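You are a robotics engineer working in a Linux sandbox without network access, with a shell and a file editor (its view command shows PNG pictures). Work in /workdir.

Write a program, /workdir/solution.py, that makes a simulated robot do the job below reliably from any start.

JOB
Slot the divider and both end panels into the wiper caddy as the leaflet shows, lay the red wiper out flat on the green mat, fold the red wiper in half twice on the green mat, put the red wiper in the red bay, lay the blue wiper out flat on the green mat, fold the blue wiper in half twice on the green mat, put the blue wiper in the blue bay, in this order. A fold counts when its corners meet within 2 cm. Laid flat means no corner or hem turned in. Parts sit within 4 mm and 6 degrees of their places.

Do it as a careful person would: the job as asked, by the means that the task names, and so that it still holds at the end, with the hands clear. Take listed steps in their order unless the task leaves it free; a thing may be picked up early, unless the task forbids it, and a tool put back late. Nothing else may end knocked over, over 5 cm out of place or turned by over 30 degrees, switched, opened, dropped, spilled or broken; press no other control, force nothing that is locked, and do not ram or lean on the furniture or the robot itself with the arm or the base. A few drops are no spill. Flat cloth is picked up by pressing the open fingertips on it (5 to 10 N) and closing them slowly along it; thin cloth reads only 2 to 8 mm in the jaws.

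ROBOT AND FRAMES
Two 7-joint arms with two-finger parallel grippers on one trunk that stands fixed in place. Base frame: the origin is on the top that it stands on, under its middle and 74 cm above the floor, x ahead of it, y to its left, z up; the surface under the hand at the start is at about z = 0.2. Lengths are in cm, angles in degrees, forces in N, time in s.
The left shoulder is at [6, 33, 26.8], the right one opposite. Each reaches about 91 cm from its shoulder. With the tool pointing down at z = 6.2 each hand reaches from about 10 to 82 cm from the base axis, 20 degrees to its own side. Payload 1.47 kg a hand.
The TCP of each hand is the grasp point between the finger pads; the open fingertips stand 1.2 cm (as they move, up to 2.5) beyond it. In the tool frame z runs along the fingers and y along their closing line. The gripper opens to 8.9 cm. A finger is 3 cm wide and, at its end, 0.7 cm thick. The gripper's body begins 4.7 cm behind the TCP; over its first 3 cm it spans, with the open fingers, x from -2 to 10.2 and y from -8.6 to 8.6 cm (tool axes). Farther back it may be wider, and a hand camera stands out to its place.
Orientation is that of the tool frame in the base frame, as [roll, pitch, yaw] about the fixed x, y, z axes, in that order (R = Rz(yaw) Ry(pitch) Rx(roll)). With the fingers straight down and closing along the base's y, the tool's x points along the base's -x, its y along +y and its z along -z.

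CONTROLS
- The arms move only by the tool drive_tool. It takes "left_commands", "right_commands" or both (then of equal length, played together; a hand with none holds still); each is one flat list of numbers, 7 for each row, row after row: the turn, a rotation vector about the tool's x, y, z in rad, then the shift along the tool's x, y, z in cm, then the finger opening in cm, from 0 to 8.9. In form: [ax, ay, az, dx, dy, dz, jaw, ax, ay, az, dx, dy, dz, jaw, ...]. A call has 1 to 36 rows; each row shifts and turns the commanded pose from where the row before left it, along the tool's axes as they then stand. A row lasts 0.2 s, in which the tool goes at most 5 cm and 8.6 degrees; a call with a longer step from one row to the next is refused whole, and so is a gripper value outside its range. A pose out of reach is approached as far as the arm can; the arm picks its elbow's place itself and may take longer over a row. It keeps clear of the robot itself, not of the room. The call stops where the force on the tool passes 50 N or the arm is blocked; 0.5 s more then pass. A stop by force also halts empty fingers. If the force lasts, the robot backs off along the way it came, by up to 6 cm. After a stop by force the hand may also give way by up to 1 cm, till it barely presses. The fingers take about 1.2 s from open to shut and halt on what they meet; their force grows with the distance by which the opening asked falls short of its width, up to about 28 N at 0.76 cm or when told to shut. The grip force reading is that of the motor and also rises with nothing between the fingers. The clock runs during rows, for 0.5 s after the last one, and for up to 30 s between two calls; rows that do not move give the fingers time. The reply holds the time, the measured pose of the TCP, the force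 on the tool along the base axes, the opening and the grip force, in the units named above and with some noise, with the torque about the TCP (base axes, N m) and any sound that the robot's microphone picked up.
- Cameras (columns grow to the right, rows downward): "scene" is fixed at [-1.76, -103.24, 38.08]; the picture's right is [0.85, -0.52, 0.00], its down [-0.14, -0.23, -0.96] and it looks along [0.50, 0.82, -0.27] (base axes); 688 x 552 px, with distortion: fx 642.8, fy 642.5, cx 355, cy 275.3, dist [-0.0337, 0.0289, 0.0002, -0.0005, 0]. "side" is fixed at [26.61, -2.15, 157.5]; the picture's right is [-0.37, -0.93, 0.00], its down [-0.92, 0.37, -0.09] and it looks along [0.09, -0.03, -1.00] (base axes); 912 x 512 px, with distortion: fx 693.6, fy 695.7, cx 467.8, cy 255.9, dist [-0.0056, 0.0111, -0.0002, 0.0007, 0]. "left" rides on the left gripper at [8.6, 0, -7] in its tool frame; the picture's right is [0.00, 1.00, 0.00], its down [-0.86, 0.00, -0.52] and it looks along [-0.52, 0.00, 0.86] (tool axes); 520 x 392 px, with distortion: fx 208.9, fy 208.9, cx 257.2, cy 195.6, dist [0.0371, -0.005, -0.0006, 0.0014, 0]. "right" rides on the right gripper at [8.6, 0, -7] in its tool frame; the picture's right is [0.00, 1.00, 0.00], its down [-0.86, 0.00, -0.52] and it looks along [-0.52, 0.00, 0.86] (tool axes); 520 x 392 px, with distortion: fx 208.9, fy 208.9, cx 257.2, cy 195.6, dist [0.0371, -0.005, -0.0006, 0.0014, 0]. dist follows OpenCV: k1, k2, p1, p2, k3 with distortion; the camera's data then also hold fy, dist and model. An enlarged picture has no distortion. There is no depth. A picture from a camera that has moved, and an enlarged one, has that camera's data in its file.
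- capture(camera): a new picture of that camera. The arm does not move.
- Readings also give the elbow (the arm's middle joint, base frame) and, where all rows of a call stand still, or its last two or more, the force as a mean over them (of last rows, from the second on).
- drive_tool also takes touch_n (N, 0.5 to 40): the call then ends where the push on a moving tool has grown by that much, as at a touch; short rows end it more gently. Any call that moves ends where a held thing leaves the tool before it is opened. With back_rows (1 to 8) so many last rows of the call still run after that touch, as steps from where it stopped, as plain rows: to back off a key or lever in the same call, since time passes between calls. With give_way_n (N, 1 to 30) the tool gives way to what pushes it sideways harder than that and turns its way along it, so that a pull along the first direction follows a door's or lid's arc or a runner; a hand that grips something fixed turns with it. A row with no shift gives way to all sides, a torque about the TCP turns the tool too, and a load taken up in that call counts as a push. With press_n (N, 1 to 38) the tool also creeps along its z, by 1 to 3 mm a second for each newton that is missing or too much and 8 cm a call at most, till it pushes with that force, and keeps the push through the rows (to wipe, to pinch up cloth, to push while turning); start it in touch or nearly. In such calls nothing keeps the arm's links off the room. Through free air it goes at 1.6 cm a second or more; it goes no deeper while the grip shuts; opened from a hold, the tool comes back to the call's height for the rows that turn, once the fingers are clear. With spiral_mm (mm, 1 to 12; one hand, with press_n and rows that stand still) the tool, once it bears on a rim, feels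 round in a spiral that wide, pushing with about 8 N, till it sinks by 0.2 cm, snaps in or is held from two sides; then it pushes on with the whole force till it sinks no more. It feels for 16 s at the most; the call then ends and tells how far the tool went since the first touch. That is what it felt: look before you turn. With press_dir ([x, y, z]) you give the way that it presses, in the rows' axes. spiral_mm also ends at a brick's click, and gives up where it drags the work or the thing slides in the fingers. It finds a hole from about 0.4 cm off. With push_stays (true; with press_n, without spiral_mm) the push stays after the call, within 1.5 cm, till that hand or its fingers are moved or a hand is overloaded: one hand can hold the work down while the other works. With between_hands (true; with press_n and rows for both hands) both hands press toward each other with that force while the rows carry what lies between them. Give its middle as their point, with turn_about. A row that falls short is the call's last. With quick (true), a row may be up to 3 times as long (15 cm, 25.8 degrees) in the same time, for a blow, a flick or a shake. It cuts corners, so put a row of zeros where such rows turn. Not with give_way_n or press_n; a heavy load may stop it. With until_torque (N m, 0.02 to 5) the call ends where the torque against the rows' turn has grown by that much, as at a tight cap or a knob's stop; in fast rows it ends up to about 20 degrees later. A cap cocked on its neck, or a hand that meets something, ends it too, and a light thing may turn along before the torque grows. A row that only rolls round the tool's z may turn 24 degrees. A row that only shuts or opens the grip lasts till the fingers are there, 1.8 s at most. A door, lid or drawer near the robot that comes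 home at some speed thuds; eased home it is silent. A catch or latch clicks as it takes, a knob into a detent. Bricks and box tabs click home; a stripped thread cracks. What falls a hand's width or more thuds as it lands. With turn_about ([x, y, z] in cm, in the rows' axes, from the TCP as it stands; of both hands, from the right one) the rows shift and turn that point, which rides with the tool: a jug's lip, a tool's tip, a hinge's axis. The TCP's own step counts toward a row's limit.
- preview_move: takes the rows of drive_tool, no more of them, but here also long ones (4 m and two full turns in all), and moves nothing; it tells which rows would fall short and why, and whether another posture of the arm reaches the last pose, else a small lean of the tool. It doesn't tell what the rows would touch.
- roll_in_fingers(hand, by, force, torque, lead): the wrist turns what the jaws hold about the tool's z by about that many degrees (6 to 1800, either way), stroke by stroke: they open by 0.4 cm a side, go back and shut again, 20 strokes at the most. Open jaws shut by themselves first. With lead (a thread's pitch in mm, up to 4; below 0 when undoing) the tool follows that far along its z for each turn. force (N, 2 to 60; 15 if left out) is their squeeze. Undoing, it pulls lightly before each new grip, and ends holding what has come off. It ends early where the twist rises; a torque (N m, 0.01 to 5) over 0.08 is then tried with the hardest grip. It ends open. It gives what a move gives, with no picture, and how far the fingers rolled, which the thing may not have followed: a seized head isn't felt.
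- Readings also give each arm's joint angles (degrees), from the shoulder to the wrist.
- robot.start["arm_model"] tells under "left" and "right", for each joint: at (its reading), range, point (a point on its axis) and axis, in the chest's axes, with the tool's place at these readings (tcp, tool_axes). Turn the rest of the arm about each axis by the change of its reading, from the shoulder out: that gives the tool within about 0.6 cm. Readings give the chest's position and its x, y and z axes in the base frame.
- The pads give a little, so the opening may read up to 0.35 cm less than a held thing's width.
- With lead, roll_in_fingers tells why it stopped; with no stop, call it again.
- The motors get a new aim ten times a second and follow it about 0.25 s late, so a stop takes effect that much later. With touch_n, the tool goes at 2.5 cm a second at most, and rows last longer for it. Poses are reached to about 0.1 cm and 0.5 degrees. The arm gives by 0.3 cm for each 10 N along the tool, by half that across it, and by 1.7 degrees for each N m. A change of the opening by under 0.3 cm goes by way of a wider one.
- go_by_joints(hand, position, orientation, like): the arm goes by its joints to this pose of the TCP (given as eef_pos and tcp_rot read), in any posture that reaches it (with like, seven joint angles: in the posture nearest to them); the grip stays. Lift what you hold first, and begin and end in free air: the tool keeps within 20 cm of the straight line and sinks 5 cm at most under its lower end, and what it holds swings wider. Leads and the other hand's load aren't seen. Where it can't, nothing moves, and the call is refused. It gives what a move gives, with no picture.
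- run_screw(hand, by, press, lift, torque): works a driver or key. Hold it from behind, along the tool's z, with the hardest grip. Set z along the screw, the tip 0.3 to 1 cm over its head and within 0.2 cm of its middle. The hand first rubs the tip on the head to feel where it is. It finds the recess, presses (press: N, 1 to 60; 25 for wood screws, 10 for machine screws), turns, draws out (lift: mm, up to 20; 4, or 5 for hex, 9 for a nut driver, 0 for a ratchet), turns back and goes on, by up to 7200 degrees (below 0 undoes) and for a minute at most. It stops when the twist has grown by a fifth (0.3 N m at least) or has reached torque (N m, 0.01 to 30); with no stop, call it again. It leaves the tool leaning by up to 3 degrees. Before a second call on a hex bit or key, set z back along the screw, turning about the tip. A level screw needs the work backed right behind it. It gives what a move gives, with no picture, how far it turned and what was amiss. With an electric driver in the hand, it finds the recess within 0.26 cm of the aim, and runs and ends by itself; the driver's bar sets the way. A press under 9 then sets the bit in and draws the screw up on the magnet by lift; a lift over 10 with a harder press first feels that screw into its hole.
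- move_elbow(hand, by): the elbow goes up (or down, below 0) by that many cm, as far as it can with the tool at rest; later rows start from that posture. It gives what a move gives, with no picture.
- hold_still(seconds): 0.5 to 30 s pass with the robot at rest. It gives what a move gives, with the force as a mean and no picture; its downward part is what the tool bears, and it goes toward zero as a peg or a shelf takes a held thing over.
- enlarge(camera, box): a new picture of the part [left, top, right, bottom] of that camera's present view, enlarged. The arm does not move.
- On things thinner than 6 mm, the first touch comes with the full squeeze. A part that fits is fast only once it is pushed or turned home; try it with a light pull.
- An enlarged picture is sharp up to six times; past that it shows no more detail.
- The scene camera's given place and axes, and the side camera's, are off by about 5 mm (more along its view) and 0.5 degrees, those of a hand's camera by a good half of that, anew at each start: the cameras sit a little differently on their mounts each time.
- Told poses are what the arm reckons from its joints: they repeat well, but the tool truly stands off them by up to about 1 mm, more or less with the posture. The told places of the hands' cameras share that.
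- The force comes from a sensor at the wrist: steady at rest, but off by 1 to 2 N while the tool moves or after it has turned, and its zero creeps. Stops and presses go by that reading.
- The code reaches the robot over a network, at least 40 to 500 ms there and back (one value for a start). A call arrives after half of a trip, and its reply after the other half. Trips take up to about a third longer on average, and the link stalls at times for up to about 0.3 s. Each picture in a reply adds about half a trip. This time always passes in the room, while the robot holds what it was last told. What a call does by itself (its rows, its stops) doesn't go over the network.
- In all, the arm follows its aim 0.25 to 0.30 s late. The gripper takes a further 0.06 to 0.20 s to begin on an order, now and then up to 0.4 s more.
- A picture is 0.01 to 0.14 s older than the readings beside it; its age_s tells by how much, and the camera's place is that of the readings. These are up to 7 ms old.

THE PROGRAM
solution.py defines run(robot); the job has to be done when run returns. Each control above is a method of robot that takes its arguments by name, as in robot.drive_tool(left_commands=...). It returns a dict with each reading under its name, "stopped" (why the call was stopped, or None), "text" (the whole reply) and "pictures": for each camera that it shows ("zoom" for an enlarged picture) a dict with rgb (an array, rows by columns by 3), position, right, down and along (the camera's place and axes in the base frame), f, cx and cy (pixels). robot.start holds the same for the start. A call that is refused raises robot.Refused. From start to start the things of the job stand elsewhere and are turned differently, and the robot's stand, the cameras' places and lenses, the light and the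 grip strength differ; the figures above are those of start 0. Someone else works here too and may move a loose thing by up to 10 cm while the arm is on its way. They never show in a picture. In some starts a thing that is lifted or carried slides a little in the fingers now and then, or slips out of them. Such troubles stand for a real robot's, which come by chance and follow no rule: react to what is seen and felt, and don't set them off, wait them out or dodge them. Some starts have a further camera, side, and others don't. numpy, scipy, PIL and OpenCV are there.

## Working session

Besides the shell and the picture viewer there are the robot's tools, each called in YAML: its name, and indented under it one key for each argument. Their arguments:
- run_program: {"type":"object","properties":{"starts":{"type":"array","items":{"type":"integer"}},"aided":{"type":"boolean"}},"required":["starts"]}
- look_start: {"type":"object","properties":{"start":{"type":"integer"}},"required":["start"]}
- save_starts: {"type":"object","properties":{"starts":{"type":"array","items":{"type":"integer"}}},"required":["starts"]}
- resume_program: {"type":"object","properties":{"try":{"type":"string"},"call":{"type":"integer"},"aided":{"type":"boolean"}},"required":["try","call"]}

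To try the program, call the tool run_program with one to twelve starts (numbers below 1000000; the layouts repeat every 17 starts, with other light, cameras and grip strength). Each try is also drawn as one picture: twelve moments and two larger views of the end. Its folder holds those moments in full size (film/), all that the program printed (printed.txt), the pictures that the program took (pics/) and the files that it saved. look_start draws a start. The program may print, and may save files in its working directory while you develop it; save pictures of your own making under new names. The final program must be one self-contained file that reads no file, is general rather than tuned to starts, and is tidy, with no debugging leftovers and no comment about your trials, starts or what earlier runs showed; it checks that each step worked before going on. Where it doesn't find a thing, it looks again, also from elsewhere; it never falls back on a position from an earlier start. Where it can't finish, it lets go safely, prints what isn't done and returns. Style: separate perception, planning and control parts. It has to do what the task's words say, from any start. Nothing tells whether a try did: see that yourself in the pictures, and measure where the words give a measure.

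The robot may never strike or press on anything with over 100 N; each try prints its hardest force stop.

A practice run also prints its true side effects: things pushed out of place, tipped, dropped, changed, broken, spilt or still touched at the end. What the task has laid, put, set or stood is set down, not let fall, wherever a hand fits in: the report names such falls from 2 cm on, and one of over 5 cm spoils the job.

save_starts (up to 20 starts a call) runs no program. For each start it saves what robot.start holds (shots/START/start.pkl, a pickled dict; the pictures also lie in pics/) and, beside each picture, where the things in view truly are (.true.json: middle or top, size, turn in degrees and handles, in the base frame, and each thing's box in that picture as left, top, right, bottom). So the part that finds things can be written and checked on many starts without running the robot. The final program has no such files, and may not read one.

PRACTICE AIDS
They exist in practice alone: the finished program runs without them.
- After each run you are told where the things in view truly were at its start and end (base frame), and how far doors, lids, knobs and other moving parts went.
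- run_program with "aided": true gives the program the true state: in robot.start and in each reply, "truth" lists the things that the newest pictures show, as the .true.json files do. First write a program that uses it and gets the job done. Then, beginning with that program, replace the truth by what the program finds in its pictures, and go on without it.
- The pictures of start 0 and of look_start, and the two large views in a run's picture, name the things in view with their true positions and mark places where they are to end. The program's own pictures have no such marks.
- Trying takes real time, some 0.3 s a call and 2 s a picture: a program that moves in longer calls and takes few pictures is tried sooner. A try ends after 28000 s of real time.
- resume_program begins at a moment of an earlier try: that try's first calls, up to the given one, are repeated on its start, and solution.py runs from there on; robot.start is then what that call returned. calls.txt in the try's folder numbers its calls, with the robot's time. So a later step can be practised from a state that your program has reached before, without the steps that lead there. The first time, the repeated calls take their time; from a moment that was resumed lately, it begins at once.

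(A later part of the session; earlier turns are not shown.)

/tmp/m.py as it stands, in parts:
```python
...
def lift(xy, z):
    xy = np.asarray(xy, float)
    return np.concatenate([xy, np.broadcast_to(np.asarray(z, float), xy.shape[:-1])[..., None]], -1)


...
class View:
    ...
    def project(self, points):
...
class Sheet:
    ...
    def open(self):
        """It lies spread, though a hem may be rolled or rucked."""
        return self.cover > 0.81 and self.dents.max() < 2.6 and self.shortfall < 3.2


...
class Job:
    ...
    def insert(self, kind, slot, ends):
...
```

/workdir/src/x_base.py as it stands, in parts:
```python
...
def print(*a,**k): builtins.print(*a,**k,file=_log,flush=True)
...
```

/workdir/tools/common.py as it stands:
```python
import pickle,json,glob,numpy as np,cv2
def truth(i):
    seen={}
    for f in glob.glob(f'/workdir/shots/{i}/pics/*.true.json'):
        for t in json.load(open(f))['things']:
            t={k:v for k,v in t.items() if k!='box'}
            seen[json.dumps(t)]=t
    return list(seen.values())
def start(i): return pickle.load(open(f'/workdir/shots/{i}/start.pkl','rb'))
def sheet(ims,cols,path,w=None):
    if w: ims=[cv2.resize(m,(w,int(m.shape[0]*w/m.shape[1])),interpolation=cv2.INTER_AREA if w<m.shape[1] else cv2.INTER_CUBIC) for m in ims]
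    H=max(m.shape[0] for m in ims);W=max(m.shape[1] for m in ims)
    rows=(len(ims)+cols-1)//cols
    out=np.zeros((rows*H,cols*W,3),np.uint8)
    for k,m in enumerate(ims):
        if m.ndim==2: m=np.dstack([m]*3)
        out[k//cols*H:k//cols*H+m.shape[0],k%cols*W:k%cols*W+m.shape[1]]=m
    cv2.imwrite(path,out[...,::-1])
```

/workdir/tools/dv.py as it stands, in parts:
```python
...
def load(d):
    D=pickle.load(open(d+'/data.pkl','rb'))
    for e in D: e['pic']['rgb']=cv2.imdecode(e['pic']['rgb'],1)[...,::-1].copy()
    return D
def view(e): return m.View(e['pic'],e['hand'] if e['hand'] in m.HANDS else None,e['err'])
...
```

View /workdir/v/a.png

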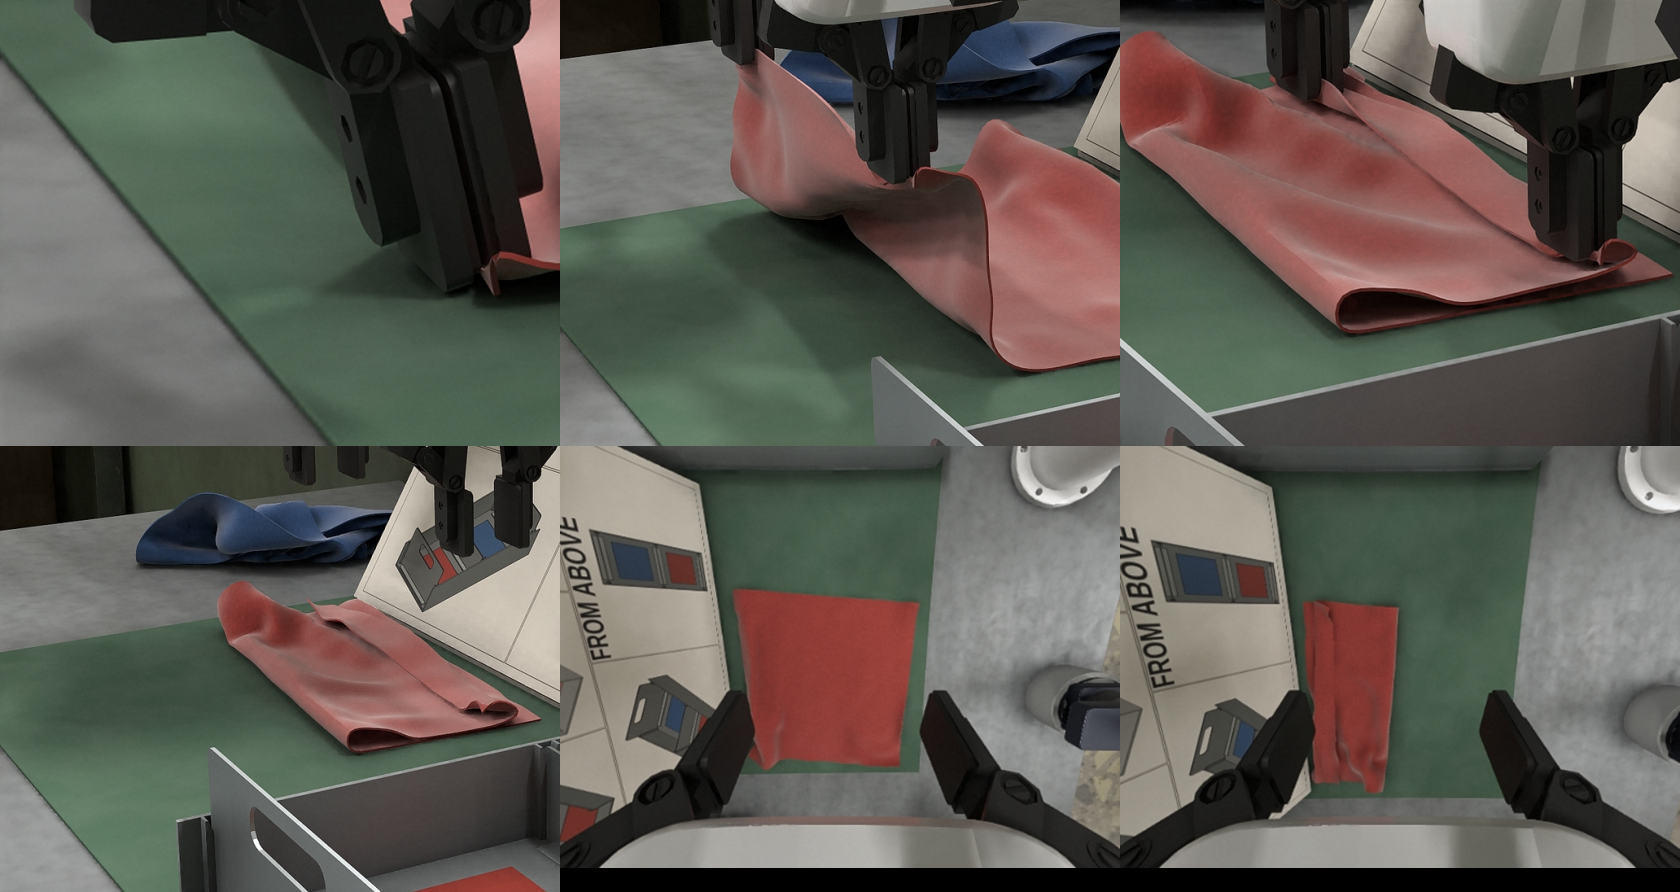

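```bash
cd /workdir && for r in 017 018 019; do echo "== $r"; grep -c "midline" runs/${r}_start0/solution.py; grep "red wiper" runs/${r}_start0/log.txt | cut -c1-170; ls runs/${r}_start0/pics/*zoom.png | xargs -n1 basename | tr '\n' ' '; done
```

```text
== 017
1
   red wiper [[24.7, 12.0, 1.3], [49.7, 9.7, 1.5], [50.2, -16.7, 0.3], [22.8, -14.6, 0.5]] open 0.93 top 3.3 sides [25.1, 26.4, 27.5, 26.7]
   red wiper [[24.7, 12.4, 1.2], [49.7, 9.7, 1.5], [50.2, -16.7, 0.3], [22.8, -14.7, 0.4]] open 0.93 top 3.3 sides [25.1, 26.4, 27.5, 27.2]
   red wiper [[24.7, 12.6, 0.6], [49.7, 9.7, 1.5], [50.2, -16.7, 0.3], [22.8, -14.7, 0.4]] open 0.93 top 3.3 sides [25.2, 26.4, 27.5, 27.4]
   red wiper [[24.7, 12.4, 1.1], [49.7, 9.7, 1.5], [50.2, -16.7, 0.3], [22.8, -14.7, 0.4]] open 0.93 top 3.3 sides [25.1, 26.4, 27.5, 27.2]
   red wiper [[45.9, 11.8, 4.7], [49.9, 7.6, 3.0], [47.4, -17.4, 2.9], [44.1, -15.4, 3.7]] open 0.15 top 16.3 sides [6.0, 25.1, 3.9, 27.3]
   red wiper [[40.1, 11.8, 0.3], [43.0, 9.4, 1.3], [42.0, -17.8, 0.3], [40.3, -15.8, 0.3]] open 0.52 top 2.4 sides [3.9, 27.2, 2.6, 27.6]
   red wiper [[40.1, 11.8, 0.3], [43.0, 9.5, 1.2], [41.7, -17.5, 0.3], [40.0, -15.9, 0.3]] open 0.54 top 2.5 sides [3.8, 27.0, 2.3, 27.7]
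   red wiper [[39.0, 11.3, 0.3], [41.9, 8.2, 1.6], [39.6, -15.5, 0.4], [38.6, -15.3, 0.3]] open 0.45 top 5.5 sides [4.4, 23.8, 1.0, 26.6]
   red wiper [[33.6, -4.7, 3.1], [37.0, 0.7, 5.7], [39.0, -2.2, 6.9], [34.7, -4.0, 5.3]] open 0.12 top 22.6 sides [6.9, 3.7, 4.9, 2.6]
   red wiper [[32.8, 4.4, 0.3], [38.8, 2.9, 1.1], [41.9, 0.1, 0.4], [35.6, 1.9, 0.5]] open 0.33 top 2.9 sides [6.2, 4.2, 6.6, 3.8]
169_zoom.png 178_zoom.png 187_zoom.png 193_zoom.png 206_zoom.png 210_zoom.png 216_zoom.png == 018
0
   red wiper [[24.7, 12.0, 1.3], [49.7, 9.7, 1.5], [50.2, -16.7, 0.3], [22.8, -14.6, 0.5]] open 0.93 top 3.3 sides [25.1, 26.4, 27.5, 26.7]
   red wiper [[24.7, 12.0, 1.3], [51.0, 9.6, 1.4], [50.4, -16.4, 0.3], [22.8, -14.6, 0.5]] open 0.96 top 1.6 sides [26.4, 26.0, 27.7, 26.7]
   red wiper [[24.1, 12.6, 1.0], [51.0, 9.6, 1.4], [50.3, -16.3, 0.3], [22.8, -14.5, 0.5]] open 0.97 top 1.6 sides [27.1, 25.9, 27.6, 27.1]
   red wiper [[45.9, 11.2, 2.9], [49.2, 9.0, 3.1], [47.6, -17.7, 4.5], [45.6, -15.9, 2.0]] open 0.09 top 16.7 sides [4.0, 26.8, 3.7, 27.1]
   red wiper [[42.8, 11.7, 0.3], [42.8, 9.7, 1.5], [41.4, -17.6, 0.4], [44.2, -15.9, 0.3]] open 0.52 top 2.2 sides [2.3, 27.4, 3.3, 27.6]
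   red wiper [[42.9, 11.7, 0.3], [42.8, 9.7, 1.5], [41.5, -17.6, 0.4], [44.2, -15.9, 0.3]] open 0.53 top 1.6 sides [2.3, 27.4, 3.2, 27.6]
   red wiper [[32.8, 5.9, 0.3], [38.3, 8.5, 3.8], [39.5, 6.2, 3.1], [30.9, 0.2, 0.3]] open 0.13 top 17.5 sides [7.0, 2.7, 10.9, 6.0]
   red wiper [[32.4, 6.3, 0.3], [39.3, 1.0, 1.4], [40.6, 0.8, 0.3], [30.8, 0.2, 0.3]] open 0.28 top 3.3 sides [8.8, 1.7, 9.8, 6.3]
   red wiper [[32.4, 6.3, 0.3], [39.3, 1.1, 1.1], [40.6, 0.8, 0.3], [30.9, 0.2, 0.3]] open 0.3 top 3.5 sides [8.7, 1.6, 9.7, 6.3]
   red wiper [[29.8, -2.4, 3.7], [38.6, -5.9, 10.5], [40.1, -8.4, 8.4], [27.1, -7.2, 2.7]] open 0.12 top 23.4 sides [11.7, 3.6, 14.2, 5.6]
   red wiper [[32.7, -31.9, 6.5], [38.9, -36.9, 2.8], [38.1, -36.0, 0.7], [29.1, -32.1, 5.2]] open 0.29 top 6.5 sides [8.8, 2.4, 10.8, 3.8]
   red wiper [[32.8, -32.0, 6.1], [38.9, -36.8, 2.9], [38.1, -36.0, 0.7], [28.9, -32.1, 5.1]] open 0.29 top 6.1 sides [8.4, 2.5, 10.9, 4.0]
174_zoom.png 188_zoom.png 198_zoom.png 202_zoom.png 208_zoom.png 218_zoom.png == 019
0
   red wiper [[24.1, 12.6, 1.0], [51.0, 9.6, 1.4], [50.3, -16.3, 0.3], [22.8, -14.5, 0.5]] open 0.97 top 1.6 sides [27.1, 25.9, 27.6, 27.1]
   red wiper [[21.8, 8.7, 1.0], [48.1, 9.8, 1.6], [49.6, -17.1, 0.3], [25.5, -17.9, 0.4]] open 0.94 top 2.9 sides [26.3, 27.0, 24.1, 26.9]
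   red wiper [[25.8, -22.4, 0.9], [36.2, -7.4, 1.2], [29.1, -31.3, 2.6], [45.8, -23.9, 8.6]] open 0.45 top 11.0 sides [18.3, 25.0, 19.2, 21.5]
   red wiper [[26.2, -21.5, 0.9], [32.5, -7.7, 0.9], [26.1, -31.1, 1.1], [28.7, -35.1, 0.7]] open 0.3 top 7.3 sides [15.2, 24.3, 4.8, 13.8]
   red wiper [[26.2, -21.5, 0.5], [32.4, -7.7, 0.9], [26.1, -30.7, 0.8], [27.6, -34.7, 0.7]] open 0.3 top 7.5 sides [15.1, 23.8, 4.3, 13.3]
   red wiper [[28.8, -17.1, 0.3], [34.2, -6.6, 1.7], [25.7, -25.0, 0.5], [28.2, -34.4, 2.4]] open 0.35 top 7.8 sides [11.9, 20.3, 9.9, 17.4]
   red wiper [[39.1, 8.4, 1.1], [40.7, -5.9, 11.8], [41.2, 7.1, 2.9], [39.9, -4.0, 0.3]] open 0.25 top 13.9 sides [17.9, 15.8, 11.5, 12.5]
   red wiper [[39.8, 6.0, 0.4], [53.8, 1.0, 2.3], [43.7, 6.0, 2.0], [39.9, -4.2, 0.3]] open 0.23 top 6.9 sides [15.0, 11.3, 11.0, 10.2]
   red wiper [[39.8, 6.1, 0.4], [54.9, 1.5, 0.3], [43.7, 6.0, 2.0], [39.9, -4.2, 0.3]] open 0.25 top 5.3 sides [15.8, 12.2, 11.0, 10.3]
   red wiper [[29.0, -29.0, 5.3], [36.9, -24.8, 1.9], [31.4, -27.3, 0.7], [25.2, -28.1, 0.3]] open 0.18 top 12.3 sides [9.6, 6.2, 6.3, 6.3]
   red wiper [[29.1, -41.5, 1.8], [39.1, -35.9, 1.7], [32.1, -36.2, 0.8], [25.4, -36.1, 0.8]] open 0.24 top 7.7 sides [11.5, 7.1, 6.7, 6.6]
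   red wiper [[29.0, -41.6, 2.0], [39.1, -36.0, 1.5], [32.1, -36.4, 0.8], [25.4, -36.2, 0.9]] open 0.26 top 7.6 sides [11.6, 7.0, 6.7, 6.6]
197_zoom.png 211_zoom.png 219_zoom.png 223_zoom.png 234_zoom.png 
```

```bash
cd /workdir && python - <<'E'
import sys; sys.path.insert(0,'tools')
from dv import *
D={e['n']:e for e in load('/workdir/runs/031_start7')}
out=[]
for n,c,h in ((43,(32,5),10),(47,(31.5,-5),10)):
    e=D[n]; v=view(e)
    g=np.stack(np.meshgrid(np.linspace(c[0]-h,c[0]+h,800),np.linspace(c[1]+h-(5 if n==43 else 0),c[1]-h-(5 if n==43 else 0),800)),-1)
    p=v.project(m.lift(g,0.45)).astype(np.float32)
    im=cv2.remap(e['pic']['rgb'],p[...,0],p[...,1],cv2.INTER_CUBIC)
    for k in range(0,800,40): cv2.line(im,(k,0),(k,8),(255,255,0),1); cv2.line(im,(0,k),(8,k),(255,255,0),1)
    out.append(im)
cv2.imwrite('v/a.png',np.hstack(out)[...,::-1])
import collections
for s in (0,1,2,3,4,7,8,9,10,13):
    D=pickle.load(open(f'runs/031_start{s}/data.pkl','rb'))
    T=[t for e in D if e.get('stage')==1 for t in (e['truth']['things'] if isinstance(e['truth'],dict) else e['truth']) if t['name']=='red wiper']
    print(s,[t['top_z'] for t in T])
print(T[-1])
E
```

```text
0 [2.5, 2.4, 2.4]
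1 [2.5, 2.3, 2.1, 2.7, 2.9]
2 [2.7, 3.1, 3.0]
3 [2.6, 2.2, 3.1, 3.0, 3.1]
4 [1.7]
7 [2.2, 2.1, 1.8]
8 [2.3, 2.0]
9 [2.7, 2.6, 2.6, 1.8, 3.0, 3.0, 3.0]
10 [3.1, 3.0, 3.0, 2.4, 2.4, 1.9]
13 [2.2, 2.0, 1.4]
{'name': 'red wiper', 'centre': [34.6, -1.8, 0.5], 'corners': [[28.0, 11.7, 0.4], [27.7, -15.4, 0.6], [41.5, -15.7, 0.3], [41.5, 12.0, 0.3]], 'top_z': 1.4, 'own_corners': [[28.7, 12.1, 0.4], [28.3, -15.0, 1.3], [27.7, -15.4, 0.6], [28.0, 11.7, 0.4]], 'lies_open': 0.52}
```

View /workdir/v/a.png

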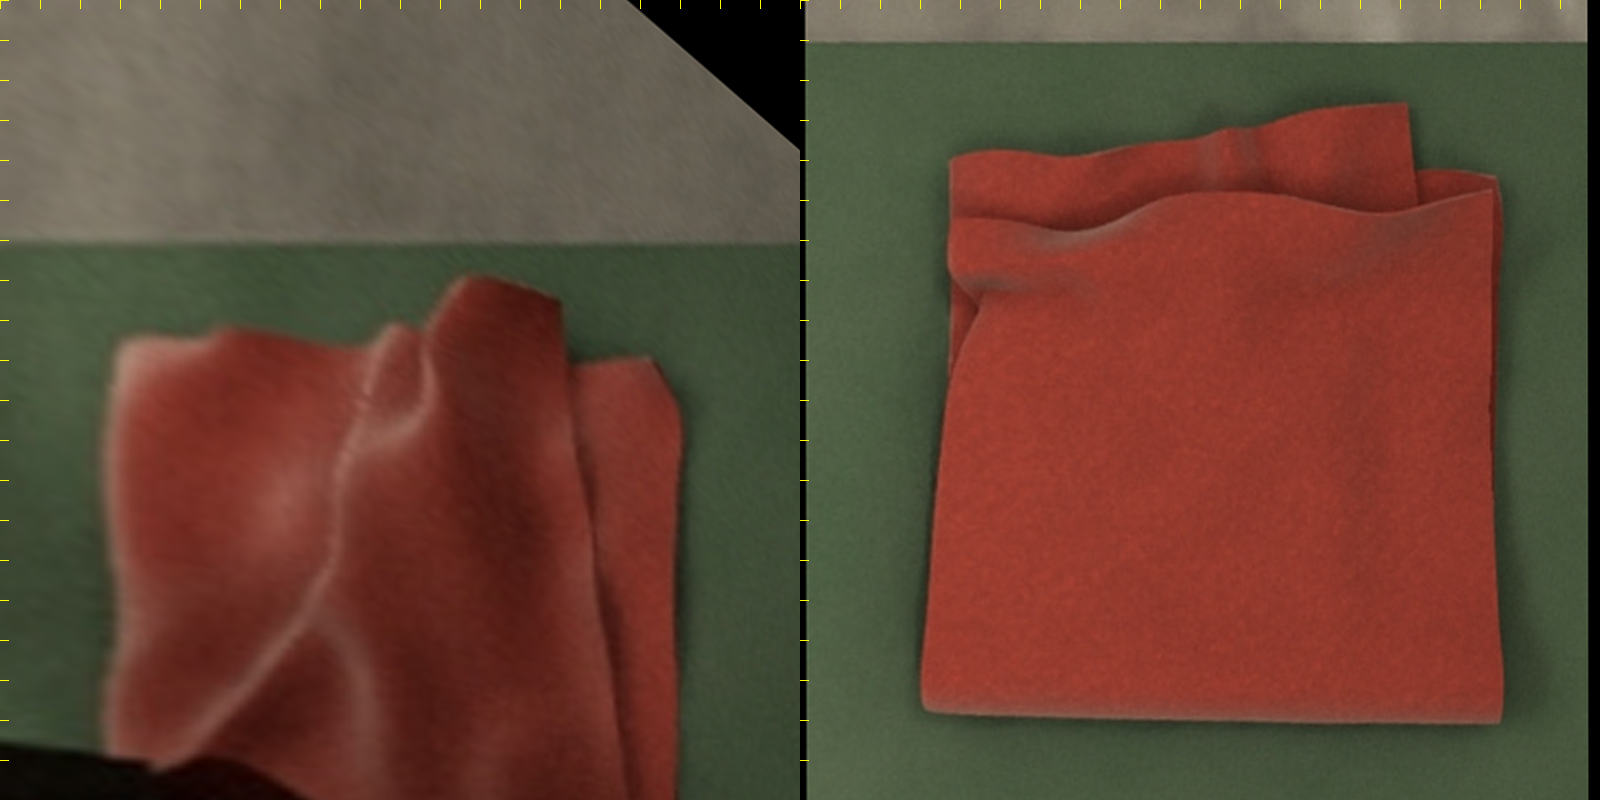

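```bash
cd /workdir && grep -h -E "!|TROUBLE" runs/031_start*/log.txt | sed -E 's/^ *[0-9.]+ +//' | cut -c1-110 | sed -E 's/[0-9.]+/N/g' | sort | uniq -c | sort -rn | head -24; python - <<'E'
import pickle,numpy as np
np.set_printoptions(precision=1,suppress=True,linewidth=200)
n=0
for s in (0,1,2,3,4,7,8,9,10,13):
    C=pickle.load(open(f'/workdir/runs/031_start{s}/calls.pkl','rb'))
    for i,(tag,o,r) in enumerate(C):
        if r['stopped'] and 'touch_n' not in o:
            p=C[i-1][2]
            print(s,r['t'],tag,o,r['stopped'][:40],'|',*[f"{h[0]} {np.array(p[h+'_eef_pos'])}>{np.array(r[h+'_eef_pos'])} F{np.array(r[h+'_force'])}" for h in ('left','right')])
E
```

```text
     12 TROUBLE in true_up the corners of the fold do not meet
     10 ! stopped in row N (right hand): the held thing left the tool; the commanded pose is now the measured one
      8 TROUBLE in fold_once the corners of the fold do not meet
      6 ! stopped in row N (left hand): the held thing left the tool; the commanded pose is now the measured one
      5 TROUBLE in landed_corners the lower end of the wiper did not land straight
      4 TROUBLE in insert no standing end panel was found
      4 TROUBLE in fold_again the lower end of the wiper did not land straight
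      4 TROUBLE in fold_again the corners of the fold do not meet
      4 ! stopped in row N (right hand): the arm was blocked; the commanded pose is now the measured one
      4 ! right hand out of reach, approached as far as the arm can: row N (row N: the arm would meet the other arm; s
      3 TROUBLE in tauten the wiper slipped from a hand
      3 TROUBLE in stroke stopped in row N (right hand): the arm was blocked; the commanded pose is now the measured 
      3 TROUBLE in stroke stopped in row N (left hand): the arm was blocked; the commanded pose is now the measured on
      3 TROUBLE in slot_panel stopped in row N (right hand): the held thing left the tool; the commanded pose is now 
      3 TROUBLE in is_seated a pose was out of reach
      3 TROUBLE in insert stopped in row N (right hand): the held thing left the tool; the commanded pose is now the 
      3 ! stopped in row N (right hand): the force on the tool passed its limit at N N (the readings are from after t
      3 ! stopped in row N (left hand): the arm was blocked; the commanded pose is now the measured one
      2 TROUBLE in slot_panel stopped in row N (right hand): the held thing left the tool; the commanded pose is now t
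      2 TROUBLE in insert stopped in row N (right hand): the held thing left the tool; the commanded pose is now the m
      2 TROUBLE in choose_fold the hands do not reach the end of the wiper
      1 TROUBLE in stroke stopped in row N (right hand): the arm was blocked; the commanded pose is now the measured o
      1 TROUBLE in insert the end panel does not go into its slot
      1 TROUBLE in insert a pose was out of reach
0 258.8 flatten {} stopped in row 3 (left hand): the held t | l [35.1  6.7  2.8]>[35.1  6.7  3.4] F[2.1 2.2 0.3] r [ 35.6 -21.4   3. ]>[ 35.5 -21.5   3.8] F[ 0.1 -0.1  3.5]
0 864.7 flatten {} stopped in row 20 (left hand): the held  | l [20.7 12.1  6.8]>[32.3  9.8 23.8] F[ 0.3 -0.1  0. ] r [33.4 -3.8  6.6]>[35.7 -9.9 23.7] F[-0.1  0.1  0. ]
0 1105.1 fold_once {'press_n': 7.0} stopped in row 9 (right hand): the force | l [22.9 10.1  2.7]>[22.8 10.2  2.8] F[-0.1 -0.1  1.2] r [ 24.1 -14.1   2.7]>[ 24.1 -14.2   2.9] F[0.1 0.2 0.7]
1 366.3 flatten {} stopped in row 3 (left hand): the held t | l [35.  43.3  2.8]>[34.8 43.2  3.4] F[-0.5  1.7 -0.9] r [34.6 15.5  2.9]>[34.5 15.1  3.1] F[0.1 0.3 0.9]
1 1109.0 stroke {} stopped in row 2 (left hand): the arm wa | l [22.7 39.1  4. ]>[23.8 39.8  5.2] F[-0.2 -0.1 -0.3] r [20.4 14.1  2.9]>[20.3 14.   2.9] F[-0.3  0.7 -0.2]
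1 1318.1 flatten {} stopped in row 3 (left hand): the held t | l [31.1 38.3  2.9]>[30.9 38.2  3.1] F[0.2 0.1 0.3] r [31.2 14.6  3. ]>[31.2 14.4  3.2] F[-0.3 -1.2  2.5]
2 456.3 stroke {} stopped in row 2 (left hand): the arm wa | l [23.8 25.7  3.9]>[24.6 25.7  4.8] F[ 0.   0.7 -0.2] r [21.2  2.8  2.9]>[21.1  2.7  2.9] F[-0.3  1.6  1.1]
3 100.7 insert {} stopped in row 15 (right hand): the held | l [40.6 33.2 34. ]>[40.6 33.1 34. ] F[-0.3  0.1  0.1] r [46.2 -8.9  6.7]>[ 54.7 -26.4  17. ] F[ 0.  -0.9  0. ]
3 649.6 fold_again {'press_n': 7.0} stopped in row 6 (right hand): the held  | l [28.8 11.9  3. ]>[28.8 11.6  3. ] F[ 0.4 -0.9  0. ] r [39.3 11.9  3.2]>[39.3 11.3  3.1] F[-0.5 -0.2  2.3]
3 651.8 fold_again {'press_n': 7.0} stopped in row 8 (left hand): the force  | l [28.8 11.6  3. ]>[28.9 11.1  3. ] F[ 0.3 -0.7  2.9] r [39.3 11.3  3.1]>[39.2 11.4  3.1] F[-0.8  0.6  2.3]
3 1110.1 flatten {} stopped in row 3 (right hand): the held  | l [47.7  8.3  2.7]>[47.6  8.6  3.3] F[0.1 0.1 0.3] r [ 31.3 -12.    2.8]>[ 31.2 -12.1   3.4] F[-0.1 -0.3 -0.2]
4 295.7 flatten {} stopped in row 3 (left hand): the held t | l [34.2 12.1  2.8]>[34.1 12.3  3.4] F[ 1.7 -1.1  0.4] r [ 31.8 -13.4   3.1]>[ 31.6 -13.4   3.7] F[-0.4 -0.2  1.8]
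4 627.5 stroke {'press_n': 4.0} stopped in row 8 (left hand): the arm wa | l [19.2  9.7  2.8]>[19.5 10.2  3.6] F[ 0.6 -0.1  0.1] r [40.4 12.4  2.9]>[41.2 15.9  2.9] F[ 0.1 -1.   1.5]
4 1114.3 flatten {'press_n': 7.0} stopped in row 3 (right hand): the held  | l [22.4  0.3  3. ]>[22.3  0.1  3.2] F[-0.8 -0.6  2.6] r [41.  -9.7  2.9]>[40.9 -9.7  3. ] F[0.  0.1 0.4]
7 582.6 stroke {} stopped in row 2 (right hand): the arm w | l [20.  -0.2  2.8]>[19.8 -0.   4.5] F[ 0.7 -0.6  0.3] r [ 20.  -23.2   3. ]>[ 23.1 -19.7   8.9] F[-0.6 -0.6  0.8]
8 78.9 insert {} stopped in row 10 (right hand): the held | l [31.9 54.  32. ]>[31.9 54.  32. ] F[ 0.7 -0.7 -0.9] r [ 33.  -12.1   4.7]>[ 35.4 -19.   14.9] F[ 0.6 -0.5 -0.1]
8 948.4 flatten {'press_n': 7.0} stopped in row 8 (right hand): the held  | l [40.2 11.2  2.7]>[40.3 11.2  2.8] F[-0.8 -0.2  0.7] r [ 41.7 -12.9   2.8]>[ 41.9 -12.8   2.9] F[-0.4 -0.5  1.2]
8 1186.5 flatten {'press_n': 7.0} stopped in row 6 (right hand): the held  | l [27.2 -5.3  2.9]>[27.4 -5.5  3. ] F[-0.4 -0.3  0.7] r [ 45.1 -11.3   2.8]>[ 45.3 -11.3   3.1] F[-0.1  0.1  1.4]
9 488.0 stroke {'press_n': 4.0} stopped in row 15 (right hand): the arm  | l [25.1 -1.1  2.8]>[18.2 -0.5  2.8] F[0.9 0.  2.3] r [ 25.8 -23.6   2.9]>[ 22.  -21.7   5.2] F[-0.5 -0.9 -1.3]
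9 798.5 flatten {'press_n': 7.0} stopped in row 5 (right hand): the force | l [29.9 -6.8  2.7]>[30.1 -6.8  3. ] F[-0.3 -0.2  1.8] r [ 29.3 -27.6   2.7]>[ 29.2 -27.6   2.9] F[4.8 0.9 2.3]
9 1036.2 stroke {'press_n': 4.0} stopped in row 15 (right hand): the arm  | l [25.3 -1.7  2.8]>[18.6 -1.1  2.8] F[ 0.6 -0.7  0.2] r [ 25.  -22.8   2.8]>[ 20.8 -20.4   5.3] F[ 0.3 -0.1  0.2]
9 1201.2 flatten {'press_n': 7.0} stopped in row 9 (left hand): the held t | l [28.2 -0.2  2.8]>[28.2 -0.3  2.9] F[-0.7 -0.2  1.2] r [ 25.  -20.7   2.8]>[ 25.2 -20.6   2.9] F[ 0.  -0.1  1.7]
9 1267.0 stroke {'press_n': 4.0} stopped in row 15 (right hand): the arm  | l [23.9 -4.7  2.8]>[17.3 -4.4  2.8] F[ 0.8 -0.4  0. ] r [ 26.8 -25.8   2.9]>[ 23.5 -24.4   5.4] F[0.5 0.4 0.6]
10 1142.7 flatten {} stopped in row 2 (right hand): the force | l [38.2 -3.4  2.9]>[38.1 -3.4  2.9] F[-0.5 -0.1  0.8] r [ 32.  -22.5   2.8]>[ 31.8 -22.5   2.9] F[0.4 0.5 1. ]
13 497.5 flatten {} stopped in row 3 (right hand): the held  | l [31.6 -2.9  2.9]>[31.5 -2.7  3.2] F[-0.7 -0.8  0. ] r [ 24.3 -15.5   2.9]>[ 24.1 -15.7   3.4] F[-0.3  0.   1.1]
```

```bash
cd /workdir && python - <<'E'
import pickle,numpy as np
np.set_printoptions(precision=0,suppress=True,linewidth=200)
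for s,t,h in ((1,1109.0,'left'),(2,456.3,'left'),(4,627.5,'left'),(7,582.6,'right'),(9,488.0,'right'),(9,1267.0,'right')):
    C=pickle.load(open(f'/workdir/runs/031_start{s}/calls.pkl','rb'))
    i=[k for k,c in enumerate(C) if abs(c[2]['t']-t)<.06][0]
    for k in (i-2,i-1,i):
        r=C[k][2]; print(s,r['t'],np.round(r[h+'_eef_pos'],1).tolist(),np.array(r[h+'_tcp_rot']),np.array(r[h+'_joint angles']),np.array(r[h+'_elbow']))
d=pickle.load(open('shots/0/start.pkl','rb'))
print([j['range'] for j in d['arm_model']['left']['joints']] if isinstance(d['arm_model']['left'],dict) and 'joints' in d['arm_model']['left'] else str(d['arm_model']['left'])[:600])
E
grep -B1 -A1 "out of reach" runs/031_start6/log.txt | cut -c1-260 | head -20; sed -n 1,60p runs/031_start5/log.txt | cut -c1-250
```

```text
1 1104.0 [27.2, 37.8, 2.9] [-180.    0.   90.] [-20. -23.  11. 179.  10.  24.  71.] [-0. 30. 56.]
1 1108.0 [22.7, 39.1, 4.0] [-174.    4.   91.] [-41. -36.  31. 180.  29.  43.  51.] [-2. 22. 53.]
1 1109.0 [23.8, 39.8, 5.2] [-179.    9.   98.] [-50. -40.  32. 179.  40.  48.  43.] [-2. 19. 52.]
2 451.5 [28.8, 26.0, 2.9] [180.  -0.  90.] [ 16. -18.   2. 175.   1.  22. 106.] [ 2. 34. 56.]
2 455.4 [23.8, 25.7, 3.9] [-176.   -0.   90.] [  2. -34.  31. 180.  30.  38.  93.] [-7. 31. 54.]
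2 456.3 [24.6, 25.7, 4.8] [-176.    5.   97.] [ -4. -37.  32. 179.  39.  42.  87.] [-8. 29. 53.]
4 623.5 [19.1, 9.8, 3.0] [180.   0.  45.] [  6. -22.  66. 167.  45.  30.  75.] [-4. 29. 55.]
4 624.8 [19.2, 9.7, 2.8] [180.   0.  45.] [  5. -22.  67. 167.  45.  29.  75.] [-3. 29. 55.]
4 627.5 [19.5, 10.2, 3.6] [177.   2.  44.] [ 12. -24.  60. 170.  50.  28.  69.] [-4. 31. 55.]
7 577.6 [26.5, -22.8, 2.8] [180.  -0. -90.] [ 29. -20.  -3. 177.  -3.  23. 119.] [  2. -36.  56.]
7 581.3 [20.0, -23.2, 3.0] [174.  -4. -90.] [ 31. -32.   7. 182.   7.  36. 121.] [ -4. -38.  54.]
7 582.6 [23.1, -19.7, 8.9] [ 175.   13. -101.] [  2. -52.  33. 178.  49.  57.  94.] [-15. -31.  48.]
9 482.4 [25.6, -23.7, 2.9] [-180.    0.   45.] [ 14. -24.  18. 179.  17.  25. -31.] [ -1. -33.  56.]
9 483.8 [25.8, -23.6, 2.9] [-180.    0.   45.] [ 14. -23.  18. 179.  17.  25. -30.] [ -1. -33.  56.]
9 488.0 [22.0, -21.7, 5.2] [-173.    2.   39.] [  6. -39.  34. 178.  40.  46. -37.] [ -9. -32.  52.]
9 1261.4 [26.7, -25.8, 3.0] [-180.    0.  -90.] [ 17. -23.   3. 179.   3.  24. 107.] [ -0. -35.  56.]
9 1262.8 [26.8, -25.8, 2.9] [-180.   -0.  -90.] [ 17. -23.   3. 179.   3.  24. 107.] [ -0. -35.  56.]
9 1267.0 [23.5, -24.4, 5.4] [174.   4. -96.] [ -3. -40.  34. 178.  39.  47.  90.] [-10. -29.  52.]
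{'at': [50.12, -17.4, -12.19, 116.3, -3.67, 80.76, -140.93], 'range': [[-175.0, 175.0], [-116.0, 118.0], [-175.0, 175.0], [-3.0, 181.0], [-175.0, 175.0], [-95.0, 178.0], [-175.0, 175.0]], 'point': [[6.0, 33.0, 0.0], [6.0, 33.0, 0.0], [0.38, 39.72, 27.96], [4.37, 36.68, 29.5], [31.9, 14.97, 31.63], [31.9, 14.97, 31.63], [37.8, 10.18, 21.92]], 'axis': [[0.0, 0.0, -1.0], [0.7674, 0.6411, 0.0], [0.1917, -0.2294, -0.9543], [0.621, 0.7813, -0.0631], [-0.7663, 0.622, 0.1608], [0.6302, 0.7764, 0.0], [0.0001, -0.0001, 1.0]], 'slides': [False, False, False, False, False, False, False], 'tcp': [37.8, 10.
 238.6   inspect #18 right 0.57 err [0.05, 0.11] -0.8 yaw -179
 238.6       ! right hand out of reach, approached as far as the arm can: row 2 (row 2: the arm would meet the other arm; short by 3.8 cm and 3.0 degrees)
 239.8   TROUBLE in insert a pose was out of reach
 239.8 > let_go
 239.8       ! right hand out of reach, approached as far as the arm can: row 1 (row 1: the arm would meet the other arm; short by 3.8 cm and 3.0 degrees)
 240.7   TROUBLE in is_seated a pose was out of reach
 240.7 > let_go
 240.7       ! right hand out of reach, approached as far as the arm can: row 1 (row 1: the arm would meet the other arm; short by 3.8 cm and 3.0 degrees)
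 241.5   TROUBLE in is_seated a pose was out of reach
 241.5 > let_go
 241.5       ! right hand out of reach, approached as far as the arm can: row 1 (row 1: the arm would meet the other arm; short by 3.8 cm and 3.0 degrees)
 242.3   TROUBLE in is_seated a pose was out of reach
 242.3 > let_go
   8.8       joints r [-7.9, -24.0, -0.2, 121.8, -0.1, 82.3, 4.9] 2.9s
  16.1       joints r [3.1, -37.8, 1.2, 131.6, 0.6, 86.1, 104.2] 2.9s
  27.3       joints l [4.7, -25.7, -2.8, 123.2, -1.3, 82.5, -30.3] 3.1s
  35.2   survey [41.54, -30.94] 0.06 {'left': [-0.29, -0.02, -0.29, -0.06, -0.11, -0.08], 'right': [0.08, 0.21, 0.4, -0.01, -0.18, -0.05]}
  35.2 > insert divider 0.0
  41.7       joints l [46.1, -15.4, 2.1, 114.4, 0.3, 80.8, 58.5] 3.0s
  47.5   look_over_mat [21.5, 23.5] 0.1 room 15.5 spot [37.0, 0.9] [('end panel', 0.66, [28.4, -9.8]), ('divider', 0.6, [46.5, -6.3]), ('end panel', 0.58, [37.9, -8.2]), ('divider', 0.34, [54.1, 34.1])]
  55.2       joints r [-36.8, -28.0, -1.7, 125.0, -0.7, 82.9, -53.2] 4.2s
  59.4   plan_transfer right (180, 0, 0.0) pick [46.5, -6.3, 4.7, -92.9] place [41.5, -30.9, 4.1, -89.9]
  60.7       joints r [-44.0, -28.2, 3.8, 125.0, 1.8, 82.9, 42.2] 2.8s
  68.5   inspect #8 right 0.63 err [-0.04, 0.15] 0.3 yaw -93
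  70.7       joints r [43.0, -7.6, -1.7, 106.9, -0.1, 80.8, -54.1] 2.6s
  98.6   slot_panel True -0.01
 105.8   is_seated #9 True score 0.58 off [-0.05, 0.07] 0.1 caddy [41.54, -30.92] 0.1 TRUE ([41.5, -31.0, 3.0], -90.0) ([41.6, -30.9, 3.1], 90.0, 0)
 105.8 > insert end panel 17.8
 107.8       joints r [-16.3, -23.6, 6.7, 121.5, 2.8, 81.8, 97.6] 4.6s
 112.4   plan_transfer right (0, 0, 0.0) pick [37.9, -8.2, 6.7, -242.5] place [59.3, -30.9, 6.1, -269.9]
 118.1   inspect #10 right 0.60 err [0.02, -0.17] -0.2 yaw -242
 120.1       joints r [39.3, -12.4, 4.0, 111.6, 0.9, 80.8, 100.0] 1.7s
 130.3       ! stopped in row 9 (right hand): the held thing left the tool; the commanded pose is now the measured one
 132.8   TROUBLE in slot_panel stopped in row 9 (right hand): the held thing left the tool; the commanded pose is now the measured one
 132.8   TROUBLE in insert stopped in row 9 (right hand): the held thing left the tool; the commanded pose is now the measured one
 132.8 > let_go
 138.5   is_seated #11 False score 0.10 off [-0.89, 0.7] 4.5 caddy [41.53, -30.93] 0.0 TRUE ([41.5, -31.0, 3.0], -90.0) ([37.9, -8.4, 4.5], -63.0, 0)
 138.5 > insert end panel 17.8
 144.1       joints r [47.3, -7.7, 6.0, 107.0, 0.6, 80.6, 59.5] 2.6s
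 149.4   look_over_mat [21.3, 23.5] 0.0 room 15.7 spot [37.0, 0.9] [('end panel', 0.73, [28.4, -10.0]), ('end panel', 0.67, [37.9, -8.4])]
 149.4   plan_transfer right (180, 0, 0.0) pick [37.9, -8.4, 6.7, -243.6] place [59.3, -30.9, 6.1, -270.0]
 154.6   inspect #14 right 0.63 err [-0.07, -0.13] -0.2 yaw -244
 156.6       joints r [33.2, -29.1, 2.1, 125.7, 0.8, 83.2, 100.3] 2.6s
 167.8       ! stopped in row 11 (right hand): the held thing left the tool; the commanded pose is now the measured one
 170.6   TROUBLE in slot_panel stopped in row 11 (right hand): the held thing left the tool; the commanded pose is now the measured one
 170.6   TROUBLE in insert stopped in row 11 (right hand): the held thing left the tool; the commanded pose is now the measured one
 170.6 > let_go
 176.5   is_seated #15 False score 0.08 off [0.44, -0.57] 4.2 caddy [41.52, -30.93] 0.0 TRUE ([41.5, -31.0, 3.0], -90.0) ([32.7, -11.0, 2.5], -62.0, 78)
 176.5 > insert end panel 17.8
 182.1       joints r [46.8, -7.7, 6.3, 107.0, 0.9, 80.6, 59.4] 2.5s
 187.4   look_over_mat [21.3, 23.5] 0.0 room 15.7 spot [37.0, 0.9] [('divider', 0.38, [30.9, -15.2])]
 190.3       joints r [61.8, -16.8, -1.4, 115.8, -0.4, 80.9, -39.5] 2.9s
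 197.6       joints r [47.2, -37.1, 2.0, 131.1, 1.2, 85.9, 70.1] 3.0s
 203.7   look_over_mat [21.4, 24.0] -0.6 room 15.8 spot [36.9, 1.1] [('end panel', 0.37, [20.3, -12.1]), ('end panel', 0.35, [27.3, 32.1])]
 206.4       joints r [74.5, -23.3, -2.7, 121.3, -1.0, 81.8, -54.7] 3.3s
 214.9       joints r [32.6, -16.7, 1.5, 115.6, 0.3, 80.9, 52.9] 2.9s
 220.7   look_over_mat [21.4, 24.0] -0.7 room 15.7 spot [36.8, 1.2] [('divider', 0.36, [28.9, -11.1]), ('divider', 0.32, [53.9, 34.5])]
 223.6       joints r [50.6, -10.4, 2.3, 109.7, 0.5, 80.6, -30.1] 2.5s
 230.3       joints r [57.4, -38.9, 2.1, 132.2, 1.3, 86.6, 79.2] 3.1s
 236.6   look_over_mat [21.4, 24.0] -0.7 room 15.8 spot [36.9, 1.2] [('divider', 0.33, [27.6, 32.1]), ('end panel', 0.31, [32.1, -14.6]), ('end panel', 0.3, [21.5, 37.3])]
 236.6   TROUBLE in insert no standing end panel was found
 236.6 > let_go
 242.8   is_seated #24 False score 0.10 off [-0.86, 0.86] -3.3 caddy [41.53, -30.96] -0.0 TRUE ([41.5, -31.0, 3.0], -90.0) ([32.7, -11.0, 2.5], -62.0, 78)
 242.8 > insert end panel 17.8
 248.5       joints r [51.1, -7.5, 2.4, 106.7, 0.3, 80.8, 60.0] 2.5s
 253.8   look_over_mat [21.3, 23.7] -0.0 room 15.7 spot [37.0, 0.8] [('divider', 0.38, [30.9, -15.1]), ('divider', 0.3, [54.0, 33.8])]
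 256.6       joints r [63.9, -16.8, -3.2, 115.8, -0.9, 80.9, -39.0] 2.9s
 264.2       joints r [50.5, -37.1, -0.3, 131.1, -0.2, 86.0, -126.5] 2.7s
 269.7   look_over_mat [21.1, 23.7] -0.0 room 15.8 spot [36.9, 0.8] [('end panel', 0.36, [27.2, 32.0]), ('end panel', 0.36, [19.9, -9.4])]
 272.4       joints r [54.1, -10.4, -0.9, 109.8, 0.0, 80.6, -55.7] 2.3s
 279.3       joints r [30.7, -16.7, 3.1, 115.7, 0.7, 80.9, 52.7] 2.9s
 285.1   look_over_mat [21.4, 23.7] -0.7 room 15.7 spot [36.8, 1.1] [('divider', 0.36, [28.9, -11.2])]
 287.8       joints r [52.6, -10.3, 0.5, 109.6, 0.0, 80.6, -29.6] 2.5s
```

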